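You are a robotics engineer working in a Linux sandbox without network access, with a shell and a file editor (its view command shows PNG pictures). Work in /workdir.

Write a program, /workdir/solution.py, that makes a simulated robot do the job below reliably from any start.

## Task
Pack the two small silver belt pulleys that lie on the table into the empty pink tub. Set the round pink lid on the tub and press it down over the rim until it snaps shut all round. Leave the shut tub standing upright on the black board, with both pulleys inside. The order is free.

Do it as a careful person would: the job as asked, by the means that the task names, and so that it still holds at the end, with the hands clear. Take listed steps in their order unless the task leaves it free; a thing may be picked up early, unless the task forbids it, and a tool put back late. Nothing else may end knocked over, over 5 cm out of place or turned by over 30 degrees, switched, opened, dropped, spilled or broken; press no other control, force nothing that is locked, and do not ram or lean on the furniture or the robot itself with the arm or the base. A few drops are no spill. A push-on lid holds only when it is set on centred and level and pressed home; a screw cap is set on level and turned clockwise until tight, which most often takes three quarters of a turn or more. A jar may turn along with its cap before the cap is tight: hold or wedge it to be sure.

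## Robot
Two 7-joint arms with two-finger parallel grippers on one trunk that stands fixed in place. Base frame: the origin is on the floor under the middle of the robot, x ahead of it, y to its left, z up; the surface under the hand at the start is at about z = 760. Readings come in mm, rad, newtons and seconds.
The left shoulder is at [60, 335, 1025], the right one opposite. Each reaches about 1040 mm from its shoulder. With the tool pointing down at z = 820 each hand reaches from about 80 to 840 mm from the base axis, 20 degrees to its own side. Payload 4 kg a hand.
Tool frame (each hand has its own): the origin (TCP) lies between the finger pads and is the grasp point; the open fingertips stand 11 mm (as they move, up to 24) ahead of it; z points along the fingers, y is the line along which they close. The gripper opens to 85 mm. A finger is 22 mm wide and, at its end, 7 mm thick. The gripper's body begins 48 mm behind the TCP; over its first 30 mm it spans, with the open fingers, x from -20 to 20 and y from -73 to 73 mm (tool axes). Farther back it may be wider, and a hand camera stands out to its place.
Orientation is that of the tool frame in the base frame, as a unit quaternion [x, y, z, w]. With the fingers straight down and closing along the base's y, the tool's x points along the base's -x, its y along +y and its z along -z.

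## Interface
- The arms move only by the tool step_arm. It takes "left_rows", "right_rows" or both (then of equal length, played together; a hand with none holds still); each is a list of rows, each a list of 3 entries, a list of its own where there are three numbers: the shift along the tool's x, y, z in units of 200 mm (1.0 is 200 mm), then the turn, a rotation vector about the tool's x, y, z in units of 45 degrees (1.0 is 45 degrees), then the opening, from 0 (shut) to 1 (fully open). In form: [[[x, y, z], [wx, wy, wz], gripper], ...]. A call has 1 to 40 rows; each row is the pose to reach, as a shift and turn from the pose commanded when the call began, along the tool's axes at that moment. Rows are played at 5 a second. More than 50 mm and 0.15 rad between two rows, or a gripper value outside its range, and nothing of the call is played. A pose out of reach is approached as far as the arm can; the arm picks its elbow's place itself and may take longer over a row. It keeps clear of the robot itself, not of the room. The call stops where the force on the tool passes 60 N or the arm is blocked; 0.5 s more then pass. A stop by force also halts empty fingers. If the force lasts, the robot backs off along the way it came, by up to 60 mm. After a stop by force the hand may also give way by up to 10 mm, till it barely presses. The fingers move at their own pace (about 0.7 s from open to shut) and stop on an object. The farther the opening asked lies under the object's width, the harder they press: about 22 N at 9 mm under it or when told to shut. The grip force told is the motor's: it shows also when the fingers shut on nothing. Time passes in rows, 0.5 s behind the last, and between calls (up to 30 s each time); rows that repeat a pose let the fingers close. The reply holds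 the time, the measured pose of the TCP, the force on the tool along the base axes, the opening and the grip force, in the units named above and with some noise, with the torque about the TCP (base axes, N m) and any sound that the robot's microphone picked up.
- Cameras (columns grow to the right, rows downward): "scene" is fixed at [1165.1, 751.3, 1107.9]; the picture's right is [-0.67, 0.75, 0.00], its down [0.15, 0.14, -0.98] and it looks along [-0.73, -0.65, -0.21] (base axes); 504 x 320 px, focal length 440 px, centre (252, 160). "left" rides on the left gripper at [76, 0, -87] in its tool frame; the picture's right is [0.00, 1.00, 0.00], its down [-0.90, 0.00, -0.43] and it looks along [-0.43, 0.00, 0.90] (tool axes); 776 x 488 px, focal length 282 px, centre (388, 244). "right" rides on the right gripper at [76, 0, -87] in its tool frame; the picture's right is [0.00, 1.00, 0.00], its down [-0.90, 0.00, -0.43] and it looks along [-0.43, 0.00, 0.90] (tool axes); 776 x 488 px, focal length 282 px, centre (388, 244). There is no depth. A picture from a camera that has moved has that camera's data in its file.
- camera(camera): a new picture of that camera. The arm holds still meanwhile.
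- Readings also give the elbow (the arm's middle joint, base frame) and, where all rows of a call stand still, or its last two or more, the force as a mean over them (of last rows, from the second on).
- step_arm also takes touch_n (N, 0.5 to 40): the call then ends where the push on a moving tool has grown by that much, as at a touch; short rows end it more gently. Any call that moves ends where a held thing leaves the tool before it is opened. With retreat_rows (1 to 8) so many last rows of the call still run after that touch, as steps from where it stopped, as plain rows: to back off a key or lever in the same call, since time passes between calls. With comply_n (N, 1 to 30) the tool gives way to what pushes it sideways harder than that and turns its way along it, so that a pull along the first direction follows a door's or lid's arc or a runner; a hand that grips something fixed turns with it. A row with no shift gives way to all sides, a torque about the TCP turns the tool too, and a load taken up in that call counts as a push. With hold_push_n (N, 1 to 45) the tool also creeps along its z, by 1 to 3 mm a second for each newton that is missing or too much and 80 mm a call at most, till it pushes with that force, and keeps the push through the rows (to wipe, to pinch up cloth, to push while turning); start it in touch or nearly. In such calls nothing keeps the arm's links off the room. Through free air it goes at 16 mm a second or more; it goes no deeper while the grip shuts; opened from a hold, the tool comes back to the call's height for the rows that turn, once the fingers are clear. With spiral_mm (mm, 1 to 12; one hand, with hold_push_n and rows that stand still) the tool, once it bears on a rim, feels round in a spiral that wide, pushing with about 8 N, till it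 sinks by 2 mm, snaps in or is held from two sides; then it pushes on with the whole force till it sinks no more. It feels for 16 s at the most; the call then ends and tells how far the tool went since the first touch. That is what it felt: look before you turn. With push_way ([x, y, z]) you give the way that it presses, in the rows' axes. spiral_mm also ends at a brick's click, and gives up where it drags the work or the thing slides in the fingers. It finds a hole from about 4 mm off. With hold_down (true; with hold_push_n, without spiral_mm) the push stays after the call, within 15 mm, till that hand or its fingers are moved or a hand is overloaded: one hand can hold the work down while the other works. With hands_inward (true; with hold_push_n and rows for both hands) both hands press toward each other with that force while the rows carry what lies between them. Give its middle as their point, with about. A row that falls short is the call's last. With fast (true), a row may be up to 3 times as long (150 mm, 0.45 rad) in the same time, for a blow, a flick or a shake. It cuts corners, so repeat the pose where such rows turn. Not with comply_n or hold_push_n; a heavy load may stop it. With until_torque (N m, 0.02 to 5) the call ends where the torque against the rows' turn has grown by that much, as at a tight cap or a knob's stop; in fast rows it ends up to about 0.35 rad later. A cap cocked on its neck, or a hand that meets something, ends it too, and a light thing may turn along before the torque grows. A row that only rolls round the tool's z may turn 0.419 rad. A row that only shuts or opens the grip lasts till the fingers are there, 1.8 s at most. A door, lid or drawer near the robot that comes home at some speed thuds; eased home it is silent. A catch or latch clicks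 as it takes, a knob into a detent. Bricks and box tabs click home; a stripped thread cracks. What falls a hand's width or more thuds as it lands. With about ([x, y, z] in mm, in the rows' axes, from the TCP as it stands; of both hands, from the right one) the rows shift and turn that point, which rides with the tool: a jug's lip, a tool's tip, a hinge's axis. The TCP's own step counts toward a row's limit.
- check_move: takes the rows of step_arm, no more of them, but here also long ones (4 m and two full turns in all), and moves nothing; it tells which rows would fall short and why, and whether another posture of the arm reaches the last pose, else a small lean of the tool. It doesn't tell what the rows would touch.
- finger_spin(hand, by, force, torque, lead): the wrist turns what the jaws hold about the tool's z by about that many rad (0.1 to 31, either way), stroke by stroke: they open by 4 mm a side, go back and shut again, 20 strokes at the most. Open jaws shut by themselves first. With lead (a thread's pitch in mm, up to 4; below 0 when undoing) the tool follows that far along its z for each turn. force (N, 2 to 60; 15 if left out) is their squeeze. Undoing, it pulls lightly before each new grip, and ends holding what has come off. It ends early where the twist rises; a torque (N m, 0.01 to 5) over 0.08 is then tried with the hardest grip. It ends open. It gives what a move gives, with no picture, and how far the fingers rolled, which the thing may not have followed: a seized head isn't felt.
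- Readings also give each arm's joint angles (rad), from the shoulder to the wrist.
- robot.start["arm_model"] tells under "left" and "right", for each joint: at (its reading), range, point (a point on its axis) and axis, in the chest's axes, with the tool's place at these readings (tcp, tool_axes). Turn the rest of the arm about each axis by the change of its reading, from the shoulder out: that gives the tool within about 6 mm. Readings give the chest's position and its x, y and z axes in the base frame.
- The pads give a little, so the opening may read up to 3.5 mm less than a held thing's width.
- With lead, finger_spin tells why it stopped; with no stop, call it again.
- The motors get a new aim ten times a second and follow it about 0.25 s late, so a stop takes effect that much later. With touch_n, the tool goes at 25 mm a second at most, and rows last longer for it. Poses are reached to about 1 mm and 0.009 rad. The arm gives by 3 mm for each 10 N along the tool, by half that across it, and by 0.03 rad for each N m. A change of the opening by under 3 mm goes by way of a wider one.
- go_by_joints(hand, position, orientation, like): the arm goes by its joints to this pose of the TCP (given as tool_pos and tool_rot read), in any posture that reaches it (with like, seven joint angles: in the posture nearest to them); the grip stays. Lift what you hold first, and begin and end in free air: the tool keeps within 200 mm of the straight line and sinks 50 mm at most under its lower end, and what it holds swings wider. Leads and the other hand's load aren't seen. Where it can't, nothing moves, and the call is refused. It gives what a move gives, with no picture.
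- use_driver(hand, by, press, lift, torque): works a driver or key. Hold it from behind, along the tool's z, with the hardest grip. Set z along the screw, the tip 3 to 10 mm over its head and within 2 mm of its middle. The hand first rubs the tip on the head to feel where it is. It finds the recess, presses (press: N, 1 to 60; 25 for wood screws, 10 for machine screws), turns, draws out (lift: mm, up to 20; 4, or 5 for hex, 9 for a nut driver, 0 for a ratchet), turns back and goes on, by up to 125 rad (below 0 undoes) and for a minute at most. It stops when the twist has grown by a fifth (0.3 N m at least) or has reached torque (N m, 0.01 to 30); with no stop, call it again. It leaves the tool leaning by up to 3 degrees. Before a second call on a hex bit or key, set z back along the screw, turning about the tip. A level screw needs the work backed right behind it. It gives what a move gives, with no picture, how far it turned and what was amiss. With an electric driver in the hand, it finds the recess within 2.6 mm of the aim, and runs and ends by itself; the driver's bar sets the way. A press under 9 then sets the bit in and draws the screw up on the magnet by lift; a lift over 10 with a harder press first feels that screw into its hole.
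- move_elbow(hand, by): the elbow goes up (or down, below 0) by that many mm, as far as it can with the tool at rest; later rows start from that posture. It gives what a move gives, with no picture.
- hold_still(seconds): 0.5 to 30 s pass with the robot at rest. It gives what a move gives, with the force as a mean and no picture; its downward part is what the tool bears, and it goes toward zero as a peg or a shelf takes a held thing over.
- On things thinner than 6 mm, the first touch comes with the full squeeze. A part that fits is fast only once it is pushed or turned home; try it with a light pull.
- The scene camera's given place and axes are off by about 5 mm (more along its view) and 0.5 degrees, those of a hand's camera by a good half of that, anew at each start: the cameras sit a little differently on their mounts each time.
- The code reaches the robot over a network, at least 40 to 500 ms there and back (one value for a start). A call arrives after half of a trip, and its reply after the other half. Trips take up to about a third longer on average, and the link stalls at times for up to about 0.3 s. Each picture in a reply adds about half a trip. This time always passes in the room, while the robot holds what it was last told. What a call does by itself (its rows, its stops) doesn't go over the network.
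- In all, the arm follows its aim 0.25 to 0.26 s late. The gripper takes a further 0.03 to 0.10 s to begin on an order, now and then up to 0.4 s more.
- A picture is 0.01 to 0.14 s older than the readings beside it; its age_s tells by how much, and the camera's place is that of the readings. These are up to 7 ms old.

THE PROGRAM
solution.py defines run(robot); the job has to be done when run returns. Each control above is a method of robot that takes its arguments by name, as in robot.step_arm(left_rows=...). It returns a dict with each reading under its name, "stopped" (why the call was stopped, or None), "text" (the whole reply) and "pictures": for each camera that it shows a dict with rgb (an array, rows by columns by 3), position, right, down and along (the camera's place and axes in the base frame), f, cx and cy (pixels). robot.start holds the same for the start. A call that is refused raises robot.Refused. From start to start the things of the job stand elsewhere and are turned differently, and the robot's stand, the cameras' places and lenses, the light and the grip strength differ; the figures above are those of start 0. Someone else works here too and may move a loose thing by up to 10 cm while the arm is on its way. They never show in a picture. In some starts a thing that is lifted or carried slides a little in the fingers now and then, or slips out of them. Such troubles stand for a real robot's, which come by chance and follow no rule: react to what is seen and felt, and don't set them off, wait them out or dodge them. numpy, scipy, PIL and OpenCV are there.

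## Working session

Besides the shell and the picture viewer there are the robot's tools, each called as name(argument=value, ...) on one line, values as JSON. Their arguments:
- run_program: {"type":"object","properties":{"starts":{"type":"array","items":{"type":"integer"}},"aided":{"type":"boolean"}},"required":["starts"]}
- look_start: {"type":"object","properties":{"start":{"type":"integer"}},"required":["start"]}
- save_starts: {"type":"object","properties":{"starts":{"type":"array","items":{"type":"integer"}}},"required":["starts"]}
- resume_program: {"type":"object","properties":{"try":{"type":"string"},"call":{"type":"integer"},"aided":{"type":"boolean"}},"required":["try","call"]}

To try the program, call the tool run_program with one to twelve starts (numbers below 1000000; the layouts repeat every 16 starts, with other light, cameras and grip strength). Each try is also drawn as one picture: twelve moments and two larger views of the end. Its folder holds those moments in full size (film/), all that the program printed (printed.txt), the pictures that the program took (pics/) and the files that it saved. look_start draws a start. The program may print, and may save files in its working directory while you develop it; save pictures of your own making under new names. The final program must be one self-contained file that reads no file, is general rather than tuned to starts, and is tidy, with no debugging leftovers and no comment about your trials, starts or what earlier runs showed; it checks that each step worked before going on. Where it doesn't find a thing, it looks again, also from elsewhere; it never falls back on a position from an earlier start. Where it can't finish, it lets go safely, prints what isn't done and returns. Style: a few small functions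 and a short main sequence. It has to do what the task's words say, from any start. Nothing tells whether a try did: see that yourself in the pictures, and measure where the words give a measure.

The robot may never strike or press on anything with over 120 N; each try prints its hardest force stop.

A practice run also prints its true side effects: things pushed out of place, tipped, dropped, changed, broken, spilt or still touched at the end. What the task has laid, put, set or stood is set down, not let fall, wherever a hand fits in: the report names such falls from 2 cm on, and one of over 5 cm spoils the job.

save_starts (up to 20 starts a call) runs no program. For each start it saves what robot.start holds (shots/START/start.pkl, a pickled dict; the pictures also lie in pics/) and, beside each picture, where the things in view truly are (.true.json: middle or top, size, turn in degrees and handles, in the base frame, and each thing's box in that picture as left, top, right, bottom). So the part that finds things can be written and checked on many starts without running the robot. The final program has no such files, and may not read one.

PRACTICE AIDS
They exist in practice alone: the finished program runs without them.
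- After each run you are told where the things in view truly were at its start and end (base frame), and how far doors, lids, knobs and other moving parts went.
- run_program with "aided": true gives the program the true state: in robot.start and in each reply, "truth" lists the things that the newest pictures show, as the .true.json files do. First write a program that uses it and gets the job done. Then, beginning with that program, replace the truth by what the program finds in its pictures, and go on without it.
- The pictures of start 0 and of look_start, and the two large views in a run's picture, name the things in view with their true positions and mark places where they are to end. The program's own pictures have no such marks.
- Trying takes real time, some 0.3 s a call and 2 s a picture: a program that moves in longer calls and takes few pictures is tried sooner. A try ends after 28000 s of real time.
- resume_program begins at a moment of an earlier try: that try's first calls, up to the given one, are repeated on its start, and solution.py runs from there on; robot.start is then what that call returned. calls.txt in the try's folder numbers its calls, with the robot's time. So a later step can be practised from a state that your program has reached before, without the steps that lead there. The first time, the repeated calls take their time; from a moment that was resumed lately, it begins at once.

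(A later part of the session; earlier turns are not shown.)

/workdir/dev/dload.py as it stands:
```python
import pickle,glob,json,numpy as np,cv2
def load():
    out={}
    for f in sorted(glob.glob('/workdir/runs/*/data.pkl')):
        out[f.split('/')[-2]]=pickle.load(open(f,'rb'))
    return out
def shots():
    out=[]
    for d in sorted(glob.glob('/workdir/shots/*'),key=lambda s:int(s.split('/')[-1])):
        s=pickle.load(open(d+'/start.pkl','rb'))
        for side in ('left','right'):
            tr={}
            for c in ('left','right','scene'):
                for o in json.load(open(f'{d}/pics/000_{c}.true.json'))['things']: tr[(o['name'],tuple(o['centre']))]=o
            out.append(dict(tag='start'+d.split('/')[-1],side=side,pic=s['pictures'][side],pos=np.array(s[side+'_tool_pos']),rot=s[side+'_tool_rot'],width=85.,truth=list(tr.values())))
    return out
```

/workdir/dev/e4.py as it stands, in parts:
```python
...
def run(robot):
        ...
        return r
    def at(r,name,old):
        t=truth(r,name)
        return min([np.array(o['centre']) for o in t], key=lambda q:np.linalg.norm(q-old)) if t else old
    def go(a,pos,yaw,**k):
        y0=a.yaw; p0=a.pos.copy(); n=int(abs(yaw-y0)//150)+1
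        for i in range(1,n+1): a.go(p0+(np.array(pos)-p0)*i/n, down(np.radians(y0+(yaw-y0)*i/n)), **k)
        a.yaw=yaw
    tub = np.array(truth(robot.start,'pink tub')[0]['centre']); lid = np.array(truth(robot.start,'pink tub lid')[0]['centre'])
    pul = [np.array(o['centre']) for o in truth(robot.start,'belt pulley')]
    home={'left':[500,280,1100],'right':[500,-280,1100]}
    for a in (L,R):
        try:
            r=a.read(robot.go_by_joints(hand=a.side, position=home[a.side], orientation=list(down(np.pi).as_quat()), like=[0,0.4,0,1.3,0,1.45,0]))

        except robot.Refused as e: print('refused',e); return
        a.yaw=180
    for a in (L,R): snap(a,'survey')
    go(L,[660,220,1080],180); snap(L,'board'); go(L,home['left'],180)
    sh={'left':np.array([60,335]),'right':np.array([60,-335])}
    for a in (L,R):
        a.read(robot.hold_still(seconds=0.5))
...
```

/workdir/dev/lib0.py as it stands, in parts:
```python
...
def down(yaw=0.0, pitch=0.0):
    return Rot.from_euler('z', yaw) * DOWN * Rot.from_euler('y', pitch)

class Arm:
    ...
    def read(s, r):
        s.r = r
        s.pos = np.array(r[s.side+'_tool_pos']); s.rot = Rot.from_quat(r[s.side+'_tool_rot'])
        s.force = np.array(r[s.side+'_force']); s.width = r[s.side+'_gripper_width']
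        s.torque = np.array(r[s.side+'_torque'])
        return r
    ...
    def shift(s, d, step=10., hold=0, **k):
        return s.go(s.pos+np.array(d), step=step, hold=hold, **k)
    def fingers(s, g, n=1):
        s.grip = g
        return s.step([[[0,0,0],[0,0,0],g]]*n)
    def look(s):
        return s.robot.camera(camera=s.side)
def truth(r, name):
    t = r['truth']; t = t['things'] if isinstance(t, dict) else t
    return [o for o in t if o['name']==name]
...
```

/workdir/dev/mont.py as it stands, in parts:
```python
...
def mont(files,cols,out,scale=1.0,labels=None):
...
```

View /workdir/dev/m1.png

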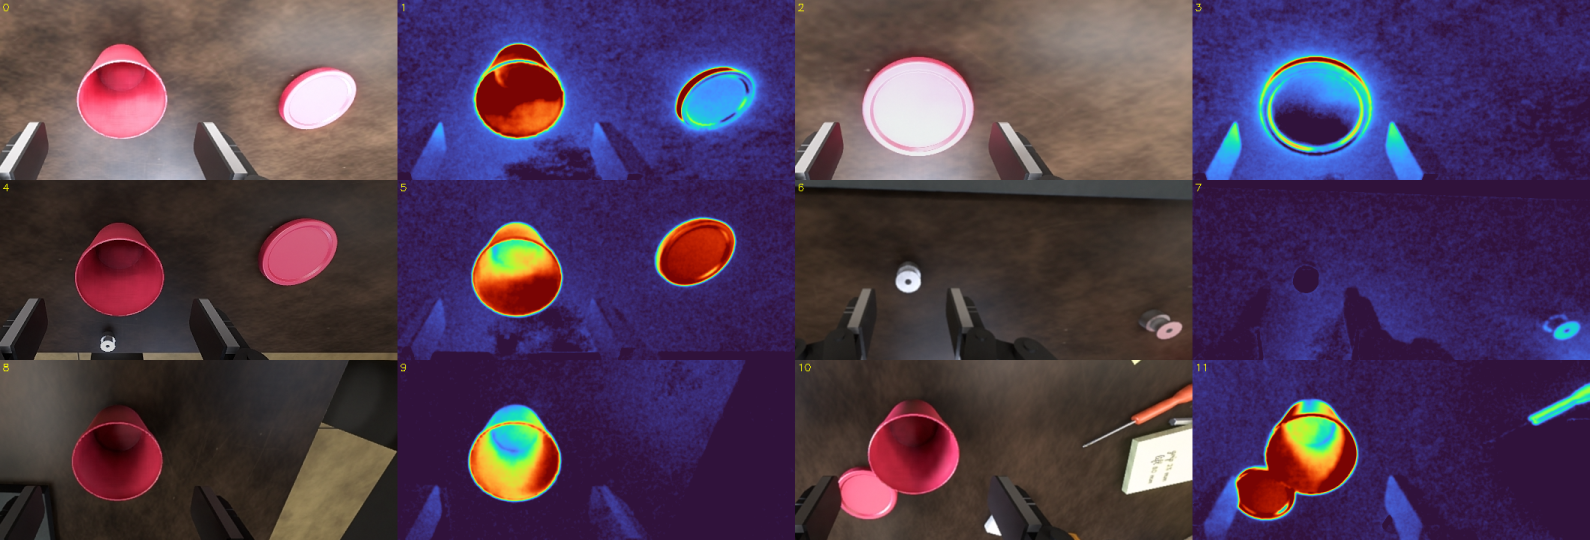

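```bash
cd /workdir; cat > dev/vis.py <<'E'
import cv2
import numpy as np
from scipy import ndimage
from scipy.optimize import least_squares
from scipy.spatial.transform import Rotation

TABLE_Z = 760.0
TUB = np.array([(0, 25.0), (72, 33.0)])
LID = np.array([(0, 37.0), (7, 37.0), (9.5, 35.5)])

def unit(angle):
    return np.stack([np.cos(angle), np.sin(angle)], -1)

def tip_length(width):
    return np.sqrt(57.5 ** 2 - (width / 2 - 5.7) ** 2) - 33

class View:
    def __init__(self, picture, tool_pos, tool_rot, width, mount):
        self.picture, self.tool_pos, self.tool_rot, self.width = picture, tool_pos, tool_rot, width
        self.f, self.centre = picture["f"], np.array([picture["cx"], picture["cy"]]) - 0.5
        self.set_mount(mount)
        self.rgb = cv2.GaussianBlur(picture["rgb"].astype(np.float32), (0, 0), 0.7)
        r, g, b = self.rgb.transpose(2, 0, 1)
        self.pink = np.minimum(r - g + 1.3 * (b - g), 3 * (r - g))
        self.free = self.unhidden()
        self.white = max(np.percentile(r, 99.9), 180)

    def set_mount(self, mount):
        axes = np.array([self.picture[k] for k in ("right", "down", "along")]).T
        self.origin = self.picture["position"] + axes @ mount[:3]
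        self.axes = axes @ Rotation.from_rotvec(mount[3:] / 1000).as_matrix()

    def project(self, points):
        p = (points - self.origin) @ self.axes
        return self.centre + self.f * p[..., :2] / np.maximum(p[..., 2:], 1e-3)

    def rays(self, pixels):
        return np.c_[(pixels - self.centre) / self.f, np.ones(len(pixels))] @ self.axes.T

    def unhidden(self):
        free = np.ones(self.pink.shape, np.uint8)
        gap, tip = self.width / 2, tip_length(self.width)
        pad = [(12, gap - 1, tip + 1), (12, gap + 9, tip + 1), (14, gap - 1, tip - 40), (14, gap + 15, tip - 40)]
        links = [(15, gap + 2, tip - 36), (15, gap + 34, tip - 45), (21, 70, -58), (21, 6, -62)]
        body = [(38, 0, -62), (38, 30, -62), (0, 0, -62), (0, 30, -62)]
        for part in (pad, links):
            for side in (1, -1):
                corners = [(x * s, y * side, z) for x, y, z in part for s in (1, -1)]
                pixels = self.project(self.tool_pos + self.tool_rot.apply(corners))
                cv2.fillConvexPoly(free, cv2.convexHull(np.int32(pixels)), 0)
        free[420:] = 0
        return cv2.erode(free, np.ones((5, 5)), borderValue=0).astype(np.float32)

def sample(image, pixels):
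    pixels = np.float32(np.clip(pixels, -9999, 9999))
    return cv2.remap(image, pixels[..., 0], pixels[..., 1], cv2.INTER_LINEAR)

def attitude(pose):
    return Rotation.from_rotvec([pose[3] / 100, pose[4] / 100, 0])

def outline(view, shape, pose, count=120):
    ring = unit(np.linspace(0, 2 * np.pi, 90, endpoint=False))
    points = np.vstack([np.c_[ring * r, np.full(len(ring), z)] for z, r in shape])
    hull = cv2.convexHull(np.float32(view.project(attitude(pose).apply(points) + pose[:3])))[:, 0]
    hull = np.vstack([hull, hull[:1]])
    arc = np.r_[0, np.cumsum(np.linalg.norm(np.diff(hull, axis=0), axis=1))]
    at = np.linspace(0, arc[-1], count, endpoint=False)
    line = np.stack([np.interp(at, arc, hull[:, k]) for k in (0, 1)], 1)
    tangent = np.roll(line, -1, 0) - np.roll(line, 1, 0)
    normal = tangent[:, ::-1] * [1, -1] / (np.linalg.norm(tangent, axis=1, keepdims=True) + 1e-9)
    return line, normal

def edge_pixels(view, shape, pose, span):
    line, normal = outline(view, shape, pose)
    span = max(3.0, span * view.f / np.linalg.norm(pose[:3] + [0, 0, shape[-1, 0]] - view.origin))
    offsets = np.arange(span, -span, -0.25)
    probes = line[:, None] + normal[:, None] * offsets[:, None]
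    level = np.minimum(view.rgb[..., 0] + np.maximum(view.pink, 0), 1.15 * view.white)
    rise = ndimage.gaussian_filter1d(sample(level, probes), 2, order=1) * 4
    peak = (rise == ndimage.maximum_filter1d(rise, 5)) & (rise > np.maximum(0.5 * rise.max(1, keepdims=True), 8))
    peak[:, [0, -1]] = False
    visible = sample(view.free, np.stack([line, line + 2 * normal], 1)).min(1) > 0.99
    found = visible & peak.any(1)
    return probes[found, peak.argmax(1)[found]], visible.sum()

def miss(view, pixels, shape, pose):
    turn = attitude(pose).inv()
    origin, rays = turn.apply(view.origin - pose[:3]), turn.apply(view.rays(pixels))
    heights = np.union1d(np.linspace(0, shape[-1, 0], 25), shape[:, 0])
    hits = origin[:2] + rays[:, None, :2] / rays[:, None, 2:] * (heights - origin[2])[:, None]
    return (np.linalg.norm(hits, axis=2) - np.interp(heights, *shape.T)).min(1)

def fit(view, shape, pose, free=2, spans=(8, 4, 2)):
    pose = np.array(pose, float)
    for span in spans:
        pixels, visible = edge_pixels(view, shape, pose, span)
        if len(pixels) < 20:
            return pose, 0
        pose[:free] = least_squares(lambda p: miss(view, pixels, shape, np.r_[p, pose[free:]]), pose[:free],
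                                    loss="cauchy", f_scale=span / 5, x_scale=1.0).x
    return pose, miss(view, pixels, shape, pose)

def calibrate(views, pose, shape=TUB):
    guess = np.r_[np.zeros(6), pose[:2]]
    for span in (8, 4, 2):
        for v in views: v.set_mount(guess[:6])
        at = np.r_[guess[6:], pose[2:]]
        pixels = [edge_pixels(v, shape, fit(v, shape, at, 2, (8, 4))[0] if span == 8 else at, min(span,4))[0] for v in views]
        def errors(p):
            for v in views: v.set_mount(p[:6])
            return np.concatenate([miss(v, q, shape, np.r_[p[6:], pose[2:]]) for v, q in zip(views, pixels)] + [p[:3] / 3, p[3:6] / 5])
        res = least_squares(errors, guess, loss="soft_l1" if span==8 else "cauchy", f_scale=span / 4)
        guess = res.x
    errors(guess)
    return guess[:6], guess[6:], res.fun, pixels
E
cat > dev/t1.py <<'E'
import sys,time; sys.path.insert(0,'dev')
from dload import *; from vis import *; from mont import mont
np.set_printoptions(precision=2,suppress=True,linewidth=200)
D=load()
def mk(x,m=np.zeros(6)): return View(x['pic'],x['pos'],Rotation.from_quat(x['rot']),x['width'],m)
def tr(x,n): return [np.array(o['centre']) for o in x['truth'] if o['name']==n]
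allp=[];alll=[]
for k,d in D.items():
    for side in ('left','right'):
        xs=[x for x in d if x['tag']=='cal' and x['side']==side]
        if not xs: continue
        t=tr(xs[-1],'pink tub')[0]; vs=[mk(x) for x in xs]; t0=time.time()
        m,xy,f,px=calibrate(vs,np.r_[t[:2]+2,760,0,0])
        s=f'{k} {side} mount {m} err {xy-t[:2]} med {np.median(abs(f)):.2f} mean {np.median(f):.2f} t {time.time()-t0:.1f}'
        allp.append((vs,px,m,xy))
        for x in d:
            if x['tag']=='lid' and side=='right':
                l=tr(x,'pink tub lid')[0]; v=mk(x,m); p,e=fit(v,LID,np.r_[l[:2]+2,760,0,0]); p5,e5=fit(v,LID,p,5)
                s+=f'\n     lid {p[:2]-l[:2]} {np.median(e):.2f} {np.median(abs(e)):.2f} n{len(e)} 5dof {p5-np.r_[l[:2],760,0,0]}'
                alll.append((v,edge_pixels(v,LID,p,2)[0],p))
        print(s)
# profile fit
def err(q):
    sh=np.array([(0,q[0]),(q[3],q[1]),(q[2],q[4])]); o=[]
    for i,(vs,px,m,xy) in enumerate(allp):
        p=q[5+8*i:13+8*i]
        for v,pp in zip(vs,px):
            v.set_mount(p[:6]); o.append(miss(v,pp[::2],sh,np.r_[p[6:],760,0,0]))
        o+= [p[:3]/3,p[3:6]/5]
    return np.concatenate(o+[[(q[2]-72)*10, (q[3]-68)*10]])
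if len(sys.argv)>1:
  allp=allp[::2]
  r=least_squares(err,np.r_[25,32.5,72,68,33,np.concatenate([np.r_[m,xy] for _,_,m,xy in allp])],loss='cauchy',f_scale=.4,max_nfev=15)
  print(r.x[:5],np.median(abs(r.fun)))
  def errl(q):
    sh=np.array([(0,q[0]),(q[1],q[2]),(9.5,q[3])])
    return np.concatenate([miss(v,px,sh,np.r_[q[4+2*i:6+2*i],760,0,0]) for i,(v,px,p) in enumerate(alll)])
  r=least_squares(errl,np.r_[37,7,37,35.5,np.concatenate([p[:2] for _,_,p in alll])],loss='cauchy',f_scale=.4); print(r.x[:4],np.median(abs(r.fun)))
ims=[]
for vs,px,m,xy in allp[:3]:
    for v,p in list(zip(vs,px))[1:3]:
        im=v.picture['rgb'][...,::-1].copy(); im[v.free<.5]=im[v.free<.5]*0.6+[0,60,0]
        for q in p: cv2.circle(im,tuple(np.int32(q+.5)),1,(255,255,0),-1)
        ims.append(im)
mont(ims[:4],2,'dev/m1.png',0.9)
E
python3 dev/t1.py p
```

```text
007_start2 left mount [ 3.43 -0.2   7.51  0.4  -2.64 -0.96] err [-0.15  0.69] med 0.24 mean 0.04 t 0.7
007_start2 right mount [-0.99 -0.31  2.66  3.5  -4.05 -0.55] err [ 0.07 -0.11] med 0.28 mean -0.00 t 0.6
     lid [-1.36  0.53] -0.53 0.53 n120 5dof [-2.29  0.13 -3.97 -0.11  0.77]
     lid [-1.25  0.49] -0.94 0.94 n120 5dof [-2.33 -0.13 -3.41 -0.08 -0.96]
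008_start0 left mount [-0.06  0.76 -1.27  0.06  0.06 -0.47] err [-0.05 -0.41] med 0.14 mean 0.05 t 0.6
008_start0 right mount [3.04 0.73 5.01 6.13 4.3  0.05] err [-0.56  0.11] med 0.18 mean 0.02 t 0.7
     lid [-2.24  0.58] -0.43 0.43 n120 5dof [-2.87  0.41 -3.14 -0.85 -0.36]
     lid [-1.89  0.62] -0.84 0.84 n120 5dof [-2.66  0.15 -2.93 -0.6  -2.04]
008_start11 right mount [-3.05 -2.01 -0.89 -2.24  0.68  0.3 ] err [-0.39 -0.28] med 0.21 mean 0.05 t 0.6
     lid [-2.36 -0.54] -0.41 0.41 n120 5dof [-2.74 -0.69 -2.86 -1.28 -4.11]
008_start4 left mount [ 1.13  0.   -2.37 -0.48  2.51  0.48] err [ 0.42 -0.16] med 0.20 mean 0.03 t 0.6
008_start4 right mount [-4.14  0.9   2.83 -2.2  -6.69  0.05] err [ 0.03 -0.42] med 0.20 mean 0.03 t 0.7
     lid [-1.88 -0.32] -0.37 0.37 n120 5dof [-2.38 -0.4  -2.02 -0.48 -1.56]
     lid [-1.52  0.2 ] -1.07 1.07 n120 5dof [-2.6  -0.55 -3.37 -0.47 -1.7 ]
008_start5 left mount [ 1.18 -0.66  5.74 -3.88  4.    0.31] err [-0.6  -0.47] med 0.22 mean 0.05 t 0.6
008_start5 right mount [-0.49  2.49  3.53 -0.93  1.08  0.61] err [-0.39  0.05] med 0.17 mean 0.02 t 0.6
     lid [-2.11  0.12] -0.42 0.42 n120 5dof [-2.42 -0.04 -2.8  -1.55 -3.73]
008_start7 left mount [ 0.51 -2.17  2.48  4.96  0.7   0.48] err [0.06 0.28] med 0.16 mean -0.00 t 0.7
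008_start7 right mount [-0.23 -1.74  4.92  0.82  5.74  0.46] err [ 0.13 -0.2 ] med 0.16 mean 0.03 t 0.6
     lid [-1.19 -0.36] -0.34 0.34 n120 5dof [-1.74 -0.41 -2.01 -1.01 -0.64]
     lid [-1.3   0.59] -0.83 0.83 n120 5dof [-2.16  0.04 -3.1  -0.77 -2.1 ]
008_start9 left mount [ 0.04  1.38 -7.92  0.11  0.75  0.89] err [-0.43 -0.36] med 0.20 mean 0.04 t 0.7
008_start9 right mount [ 0.55  0.82  7.27 -2.38  2.68  0.38] err [-0.73  0.26] med 0.22 mean 0.06 t 0.7
     lid [-1.8  -0.39] -0.33 0.33 n120 5dof [-2.16 -0.46 -1.93 -1.83 -2.56]
     lid [-2.73  1.02] -1.05 1.05 n120 5dof [-3.83  0.29 -3.66 -1.36 -2.01]
[26.55 34.1  71.99 68.   34.05] 0.13249338166346725
[36.82  5.57 36.68 33.16] 0.15197540981946744
```

View /workdir/dev/m1.png

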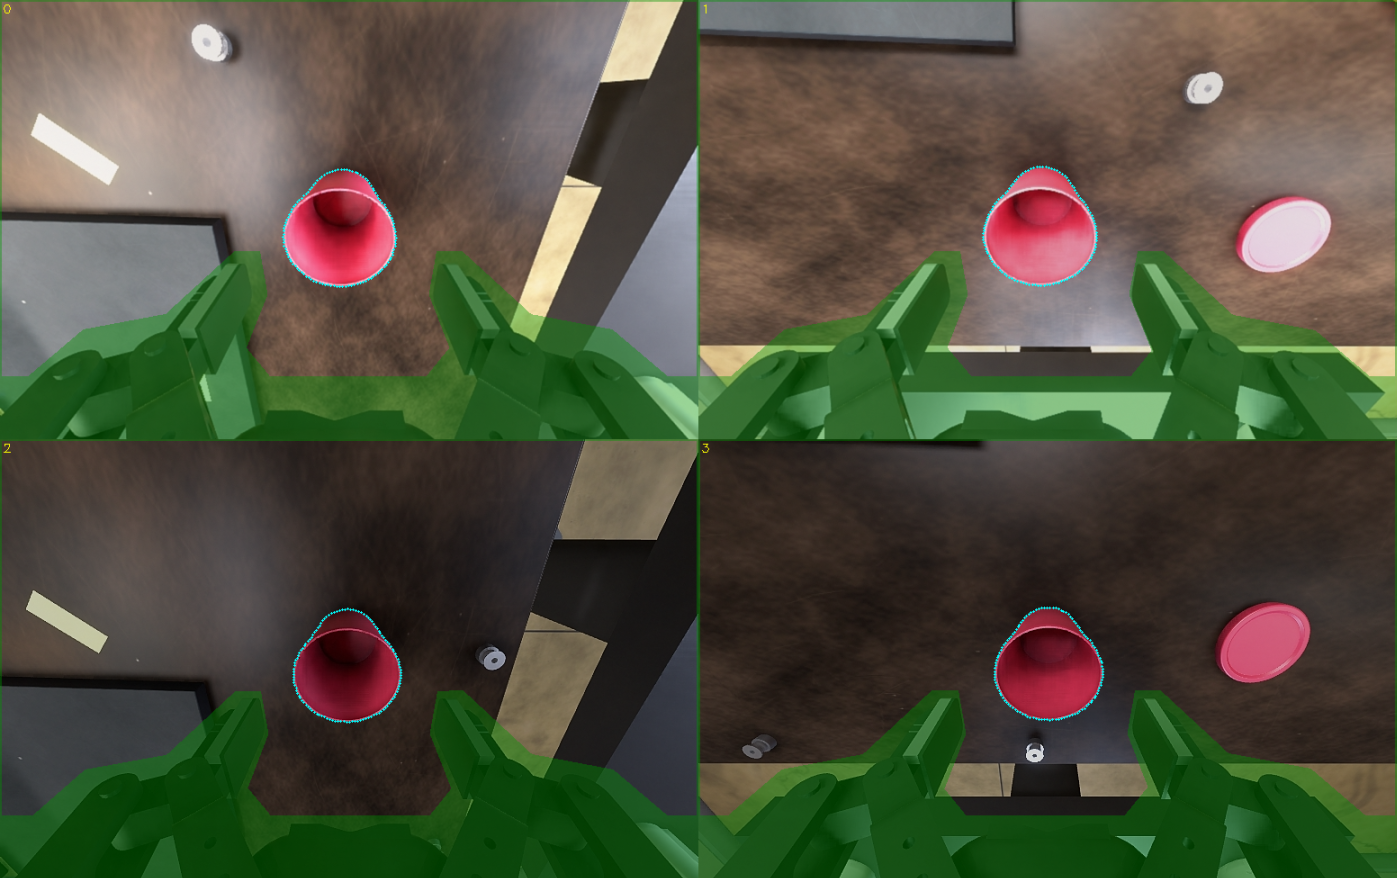

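```bash
cd /workdir; cat > dev/t2.py <<'E'
import sys,time; sys.path.insert(0,'dev')
from dload import *; from vis import *; from mont import mont
from scipy.sparse import lil_matrix
np.set_printoptions(precision=2,suppress=True,linewidth=200)
D=load()
def mk(x,m=np.zeros(6)): return View(x['pic'],x['pos'],Rotation.from_quat(x['rot']),x['width'],m)
def tr(x,n): return [np.array(o['centre']) for o in x['truth'] if o['name']==n]
cams=[]
for k,d in D.items():
    side='right'
    xs=[x for x in d if x['tag']=='cal' and x['side']==side]
    t=tr(xs[-1],'pink tub')[0]; vs=[mk(x) for x in xs]
    m,xy,f,px=calibrate(vs,np.r_[t[:2]+2,760,0,0]); obs=[]
    l=tr(xs[-1],'pink tub lid')[0]
    for x in d:
        if x['side']!=side: continue
        v=mk(x,m)
        for kind,sh,c in ((0,TUB,t),(1,LID,l)):
            if np.linalg.norm(l[:2]-t[:2])<130 and x['tag']!='cal' and kind==0: continue
            p,e=fit(v,sh,np.r_[c[:2],760,0,0])
            if np.ndim(e) and len(e)>100: obs.append((kind,v,edge_pixels(v,sh,p,2)[0][::2]))
    cams.append((k,m,t,l,obs))
def shapes(q): return np.array([(0,q[0]),(q[3],q[1]),(q[3]+.5,q[4]),(q[2],q[4])]), np.array([(0,q[5]),(q[6],q[7]),(q[9],q[8])])
def err(q,split=False):
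    S=shapes(q); o=[]
    for i,(k,m,t,l,obs) in enumerate(cams):
        p=q[10+11*i:21+11*i]; oo=[]
        for kind,v,px in obs:
            v.set_mount(p[:6]); pose=np.r_[p[7+2*kind:9+2*kind],760,0,0]
            depth=(pose[:3]+[0,0,S[kind][-1,0]*.8]-v.origin)@v.axes[:,2]
            oo.append(miss(v,px,S[kind],pose)/(depth/v.f)-p[6])
        oo+= [p[:3]/4,p[3:6]/5,(p[7:11]-np.r_[t[:2],l[:2]])/.3]
        o.append(np.concatenate(oo))
    o.append(np.array([(q[2]-72.3)*3,(q[3]-69)*.3,(q[9]-9.5)*3,(q[6]-7)*.3]))
    return o if split else np.concatenate(o)
q0=np.r_[25,32,72,69,33,37,7,37,35,9.5,np.concatenate([np.r_[m,0.5,t[:2],l[:2]] for k,m,t,l,o in cams])]
parts=err(q0,True); sp=lil_matrix((sum(map(len,parts)),len(q0))); a=0
for i,p in enumerate(parts):
    sp[a:a+len(p),:10]=1
    if i<len(cams): sp[a:a+len(p),10+11*i:21+11*i]=1
    a+=len(p)
r=least_squares(err,q0,loss='soft_l1',f_scale=.4,max_nfev=40,jac_sparsity=sp,x_scale='jac',tr_options=dict(atol=1e-10,btol=1e-10))
print(*shapes(r.x),np.median(abs(r.fun)))
for i,(k,m,t,l,obs) in enumerate(cams):
    p=r.x[10+11*i:21+11*i]; print(k,len(obs),p[:7],p[7:]-np.r_[t[:2],l[:2]])
pickle.dump({k:r.x[10+11*i:21+11*i] for i,(k,*_) in enumerate(cams)},open('dev/ref.pkl','wb'))
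E
time python3 dev/t2.py
```

```text
[[ 0.   25.96]
 [65.29 32.32]
 [65.79 33.09]
 [70.82 33.09]] [[ 0.   35.97]
 [ 7.33 36.16]
 [ 8.73 35.15]] 0.21484768433305806
007_start2 10 [-1.27 -1.04  0.37  4.61 -2.54 -0.79  0.7 ] [ 0.13 -0.12  0.6   0.05]
008_start0 11 [2.88 0.33 3.35 8.77 5.84 2.44 0.52] [-0.5   0.1  -0.16  0.11]
008_start11 8 [-2.97 -3.04 -3.09 -2.52 -0.33 -2.41  0.6 ] [-0.31 -0.26 -0.11 -0.45]
008_start4 9 [-5.08  0.46  1.05  0.12 -2.09 -5.07  0.64] [ 0.03 -0.41  0.07 -0.26]
008_start5 8 [-1.11  1.88  1.84  0.58  4.53 -2.3   0.56] [-0.34  0.03  0.02 -0.11]
008_start7 11 [ 0.31 -2.72  2.83  0.64  2.58  3.61  0.69] [ 0.14 -0.15  0.56  0.01]
008_start9 10 [ 0.98 -0.78  4.35 -5.77  0.31 -0.62  0.91] [-0.66  0.26 -0.54  0.22]
real	0m25.185s
user	0m21.126s
sys	0m1.255s
```

```bash
cd /workdir; cat > dev/e5.py <<'E'
import pickle
def run(robot):
    L, R = Arm(robot,'left'), Arm(robot,'right')
    data=[]
    def snap(a, tag):
        r=a.look(); p=r['pictures'][a.side]
        data.append(dict(tag=tag, side=a.side, pic=p, pos=a.pos.copy(), rot=a.rot.as_quat(), width=a.width, truth=r['truth']))
        return r
    def at(r,name,old,say=False):
        t=truth(r,name)
        if not t: return old
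        o=min(t, key=lambda q:np.linalg.norm(q['centre']-old))
        if say: print(name, o['centre'], o['tilt'], 'moved', round(np.linalg.norm((o['centre']-old)[:2])))
        return np.array(o['centre'])
    def go(a,pos,yaw=180,**k): a.go(pos, down(np.radians(yaw)), **k)
    tub = np.array(truth(robot.start,'pink tub')[0]['centre']); lid = np.array(truth(robot.start,'pink tub lid')[0]['centre'])
    pul = [np.array(o['centre']) for o in truth(robot.start,'belt pulley')]
    home={'left':[500,280,1100],'right':[500,-280,1100]}
    for a in (L,R): a.read(robot.go_by_joints(hand=a.side, position=home[a.side], orientation=list(down(np.pi).as_quat()), like=[0,0.4,0,1.3,0,1.45,0]))
    for p in pul:
        a = L if p[1]>0 else R
        go(a,[p[0],p[1],900],grip=45/85); p=at(snap(a,'pulley'),'belt pulley',p)
        go(a,[p[0],p[1],790]); a.fingers(0); go(a,[p[0],p[1],900]); q=np.array([p[0]*.5+240,p[1]*.8+np.sign(p[1])*30,768])
        go(a,[q[0],q[1],875]); a.go([q[0],q[1],875],down(np.pi,0.25)); a.fingers(0.5,4)
        go(a,[q[0],q[1],950]); p=at(snap(a,'lying'),'belt pulley',q,True)
        go(a,[p[0],p[1],900]); p=at(snap(a,'lying'),'belt pulley',p,True)
        go(a,[p[0],p[1],860],120); p=at(snap(a,'lying'),'belt pulley',p)
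        go(a,[p[0],p[1],900]); go(a,home[a.side],grip=1)
    for a in (L,R): snap(a,'survey')
    for k in range(2):
        go(R,[lid[0],lid[1],880]); lid=at(snap(R,'lid'),'pink tub lid',lid)
        go(R,[lid[0],lid[1],800]); go(R,[lid[0],lid[1],777]); R.fingers(0); snap(R,'heldlid'); go(R,[lid[0],lid[1],865]); snap(R,'heldlid')
        if k: 
            go(R,[tub[0]-70,tub[1],865]); tub=at(snap(R,'lidtub'),'pink tub',tub); go(R,[tub[0],tub[1]-45,865]); lid=np.array([tub[0],tub[1]-45,765])
        R.fingers(1,4); R.shift([0,0,60],step=30); lid=at(snap(R,'fallen'),'pink tub lid',lid,True)
    go(R,[tub[0],tub[1],900]); tub=at(snap(R,'tub'),'pink tub',tub,True)
    for h in (30,60):
        go(R,[tub[0],tub[1],830]); R.fingers(0); go(R,[tub[0],tub[1],830+h]); snap(R,'heldtub'); R.go(R.pos,down(np.pi,0.12)); R.fingers(1,4); go(R,[tub[0],tub[1],930]); tub=at(snap(R,'fallen'),'pink tub',tub,True); go(R,[tub[0],tub[1],900])
    pickle.dump(data,open('data2.pkl','wb'))
E
cat dev/lib0.py dev/e5.py | sed 's/^        print(.  %s t=/        if r["stopped"]: print('"'"'  %s t=/' > solution.py; python3 -m py_compile solution.py
```

```text
(no output)
```

run_program(starts=[2,15,10], aided=true)

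```text
start 2: the program ran to its end; ended at 133 s after 81 calls; force stops 0; side effects: pink tub tipped; picture: runs/009_start2/film.png
truly, at the start (base frame, mm): belt pulley middle [420.0, 357.0, 768.0], turned 93.0 degrees; pink tub middle [465.0, 23.0, 796.0], turned 75.0 degrees; belt pulley middle [547.0, -86.0, 768.0], turned 99.0 degrees; black board middle [734.0, 223.0, 768.0], turned -92.0 degrees; pink tub lid middle [430.0, -190.0, 765.0], turned -90.0 degrees; yellow sticky flag middle [635.0, 248.0, 777.0], turned 85.0 degrees; eraser middle [600.0, -220.0, 766.0], turned -110.0 degrees; yellow sticky flag middle [699.0, 231.0, 779.0], turned 178.0 degrees; white block middle [735.0, 456.0, 883.0]; yellow sticky flag middle [674.0, -18.0, 760.0], turned 138.0 degrees; cardboard box lid middle [761.0, 454.0, 874.0], turned to -0.0 degrees (shut 0.0, open 150.0); small screwdriver middle [713.0, -94.0, 767.0], turned -53.0 degrees; marker pen middle [610.0, -350.0, 769.0], turned -78.0 degrees; sticky note pad middle [760.0, -139.0, 769.0], turned -70.0 degrees; cardboard box middle [757.0, 455.0, 816.0], turned -93.0 degrees; driver bit middle [779.0, -99.0, 763.0], turned -88.0 degrees
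truly, at the end (base frame, mm): belt pulley middle [486.0, 281.0, 768.0], turned 28.0 degrees; pink tub middle [527.0, 25.0, 789.0], turned 96.0 degrees; belt pulley middle [634.0, -126.0, 768.0], turned 28.0 degrees; black board middle [734.0, 223.0, 768.0], turned -92.0 degrees; pink tub lid middle [461.0, -104.0, 765.0], turned 86.0 degrees; yellow sticky flag middle [674.0, -18.0, 760.0], turned 138.0 degrees; small screwdriver middle [713.0, -94.0, 767.0], turned -53.0 degrees; yellow sticky flag middle [635.0, 248.0, 777.0], turned 85.0 degrees; eraser middle [600.0, -220.0, 766.0], turned -110.0 degrees; yellow sticky flag middle [699.0, 231.0, 779.0], turned 178.0 degrees; driver bit middle [779.0, -99.0, 763.0], turned -88.0 degrees; sticky note pad middle [760.0, -139.0, 769.0], turned -70.0 degrees; yellow pencil middle [813.0, -126.0, 764.0], turned -92.0 degrees; white block middle [735.0, 456.0, 883.0]; cardboard box lid middle [761.0, 454.0, 874.0], turned to -0.0 degrees (shut 0.0, open 150.0); yellow jar lid middle [861.0, -194.0, 844.0], turned -90.0 degrees
truly, parts that move: cardboard box lid turns from 0 (shut) to 150 (open) degrees: -0 at the start, -0 to -0 on the way, -0 at the end
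belt pulley [486.0, 281.0, 768.0] 90 moved 50
belt pulley [486.0, 281.0, 768.0] 90 moved 0
belt pulley [634.0, -126.0, 768.0] 180 moved 124
belt pulley [634.0, -126.0, 768.0] 180 moved 0
pink tub lid [431.0, -190.0, 765.0] 0 moved 1
pink tub lid [461.0, -104.0, 765.0] 180 moved 82
pink tub [465.0, 23.0, 796.0] 0 moved 0
pink tub [524.0, 25.0, 789.0] 84 moved 59
  r t=125.2 [525.4  22.7 867.2] [  0.   -0.5 179.8] F [ 0.5 -0.3  0.6] T [-0.01  0.    0.  ] w 0.0 28.5 stopped in row 2 (right hand): the held thing left the tool; []
pink tub [527.0, 25.0, 789.0] 84 moved 3

start 15: the program ran to its end; ended at 108 s after 81 calls; force stops 0; side effects: pink tub tipped; picture: runs/009_start15/film.png
truly, at the start (base frame, mm): belt pulley middle [505.0, -95.0, 768.0], turned 73.0 degrees; pink tub middle [557.0, 4.0, 796.0], turned -75.0 degrees; belt pulley middle [428.0, 229.0, 768.0], turned 170.0 degrees; black board middle [784.0, 173.0, 768.0], turned -92.0 degrees; pink tub lid middle [480.0, -240.0, 765.0], turned -90.0 degrees; eraser middle [650.0, -270.0, 766.0], turned -110.0 degrees; yellow sticky flag middle [685.0, 198.0, 777.0], turned 85.0 degrees; yellow sticky flag middle [724.0, -68.0, 760.0], turned 138.0 degrees
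truly, at the end (base frame, mm): belt pulley middle [539.0, -105.0, 768.0], turned 111.0 degrees; pink tub middle [512.0, -45.0, 789.0], turned -71.0 degrees; belt pulley middle [468.0, 231.0, 768.0], turned 141.0 degrees; black board middle [784.0, 173.0, 768.0], turned -92.0 degrees; pink tub lid middle [553.0, -123.0, 776.0], turned 82.0 degrees; yellow sticky flag middle [724.0, -68.0, 760.0], turned 138.0 degrees; eraser middle [650.0, -270.0, 766.0], turned -110.0 degrees; small screwdriver middle [763.0, -144.0, 767.0], turned -53.0 degrees; yellow sticky flag middle [685.0, 198.0, 777.0], turned 85.0 degrees; yellow sticky flag middle [749.0, 181.0, 779.0], turned 178.0 degrees; sticky note pad middle [810.0, -190.0, 769.0], turned -70.0 degrees; white block middle [785.0, 406.0, 883.0]; yellow pencil middle [863.0, -176.0, 764.0], turned -92.0 degrees; cardboard box lid middle [811.0, 404.0, 874.0], turned to -0.0 degrees (shut 0.0, open 150.0); cardboard box middle [807.0, 405.0, 816.0], turned -93.0 degrees; yellow jar lid middle [911.0, -244.0, 844.0], turned -90.0 degrees
truly, parts that move: cardboard box lid turns from 0 (shut) to 150 (open) degrees: -0 at the start, -0 to -0 on the way, -0 at the end
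belt pulley [540.0, -105.0, 768.0] 180 moved 48
belt pulley [540.0, -105.0, 768.0] 180 moved 0
belt pulley [468.0, 231.0, 768.0] 90 moved 23
belt pulley [468.0, 231.0, 768.0] 90 moved 0
pink tub lid [481.0, -245.0, 765.0] 0 moved 5
pink tub lid [553.0, -123.0, 776.0] 161 moved 82
pink tub [557.0, 4.0, 796.0] 0 moved 0
pink tub [596.0, 4.0, 798.0] 63 moved 39
  r t=102.2 [596.8   2.3 883.8] [ 1.000e-01 -2.000e-01 -1.797e+02] F [ 0.9  0.4 -0.5] T [0.02 0.01 0.02] w 0.0 31.7 stopped in row 2 (right hand): the held thing left the tool; []
pink tub [512.0, -45.0, 789.0] 84 moved 97

start 10: the program ran to its end; ended at 112 s after 81 calls; force stops 0; side effects: pink tub tipped; picture: runs/009_start10/film.png
truly, at the start (base frame, mm): belt pulley middle [364.0, 218.0, 768.0], turned 59.0 degrees; pink tub middle [368.0, 44.0, 796.0], turned 73.0 degrees; belt pulley middle [552.0, -4.0, 768.0], turned 174.0 degrees; black board middle [734.0, 273.0, 768.0], turned -92.0 degrees; pink tub lid middle [430.0, -140.0, 765.0], turned -90.0 degrees; yellow sticky flag middle [635.0, 298.0, 777.0], turned 85.0 degrees
truly, at the end (base frame, mm): belt pulley middle [434.0, 203.0, 768.0], turned 58.0 degrees; pink tub middle [447.0, 28.0, 789.0], turned 83.0 degrees; belt pulley middle [548.0, -19.0, 768.0], turned 164.0 degrees; black board middle [734.0, 273.0, 768.0], turned -92.0 degrees; pink tub lid middle [373.0, -63.0, 765.0], turned 102.0 degrees; yellow sticky flag middle [674.0, 32.0, 760.0], turned 138.0 degrees; eraser middle [600.0, -170.0, 766.0], turned -110.0 degrees; small screwdriver middle [713.0, -44.0, 767.0], turned -53.0 degrees; yellow sticky flag middle [635.0, 298.0, 777.0], turned 85.0 degrees; sticky note pad middle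 [760.0, -89.0, 769.0], turned -70.0 degrees; driver bit middle [779.0, -49.0, 763.0], turned -88.0 degrees; yellow sticky flag middle [699.0, 281.0, 779.0], turned 178.0 degrees; marker pen middle [610.0, -300.0, 769.0], turned -78.0 degrees; white block middle [735.0, 506.0, 883.0]; yellow pencil middle [813.0, -76.0, 764.0], turned -92.0 degrees; cardboard box lid middle [761.0, 504.0, 874.0], turned to -0.0 degrees (shut 0.0, open 150.0)
truly, parts that move: cardboard box lid turns from 0 (shut) to 150 (open) degrees: -0 at the start, -0 to -0 on the way, -0 at the end; flux remover bottle trigger turns from 0 (shut) to 20 (open) degrees: -0 at the start, -0 to -0 on the way, -0 at the end
belt pulley [434.0, 203.0, 768.0] 0 moved 12
belt pulley [434.0, 203.0, 768.0] 0 moved 0
belt pulley [548.0, -19.0, 768.0] 0 moved 35
belt pulley [548.0, -19.0, 768.0] 0 moved 0
pink tub lid [428.0, -138.0, 765.0] 0 moved 3
pink tub lid [373.0, -63.0, 765.0] 180 moved 62
pink tub [368.0, 44.0, 796.0] 0 moved 0
pink tub [440.0, 10.0, 789.0] 84 moved 80
  r t=105.8 [439.2   8.6 864.6] [-1.000e-01 -2.000e-01 -1.798e+02] F [-0.6  0.1  0.5] T [ 0.01  0.01 -0.01] w 0.0 35.7 stopped in row 2 (right hand): the held thing left the tool; []
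pink tub [447.0, 28.0, 789.0] 84 moved 19
```

```bash
cd /workdir; sed -i "s#runs/\*/data.pkl#runs/*/data*.pkl#" dev/dload.py; python3 - <<'E'
import sys; sys.path.insert(0,'dev')
from dload import *; from vis import *; from mont import mont
D=load(); ims=[];lab=[]
def mk(x,m=np.zeros(6)): return View(x['pic'],x['pos'],Rotation.from_quat(x['rot']),x['width'],m)
def crop(x,c,half):
    v=mk(x); g=np.linspace(-half,half,160); P=np.stack(np.broadcast_arrays(c[0]+g[:,None],c[1]+g[None],c[2]),-1)
    return sample(x['pic']['rgb'],v.project(P))[...,::-1].copy()
for k in D:
  if k.startswith('009'):
    for x in D[k]:
        for o in x['truth']:
            c=np.array(o['centre'])
            if o['name']=='belt pulley' and (x['tag']=='lying' and np.linalg.norm(c[:2]-x['pos'][:2])<130 or x['tag']=='survey' and (c[1]>0)==(x['side']=='left')):
                ims.append(crop(x,c,30)); lab.append(f"{x['tag'][0]} {o['tilt']}")
            if o['name']=='pink tub lid' and x['tag']=='fallen' and np.linalg.norm(c[:2]-x['pos'][:2])<100:
                ims.append(crop(x,c,55)); lab.append(f"lid {o['tilt']}")
mont(ims,10,'dev/m1.png',1,lab)
E
```

```text
(no output)
```

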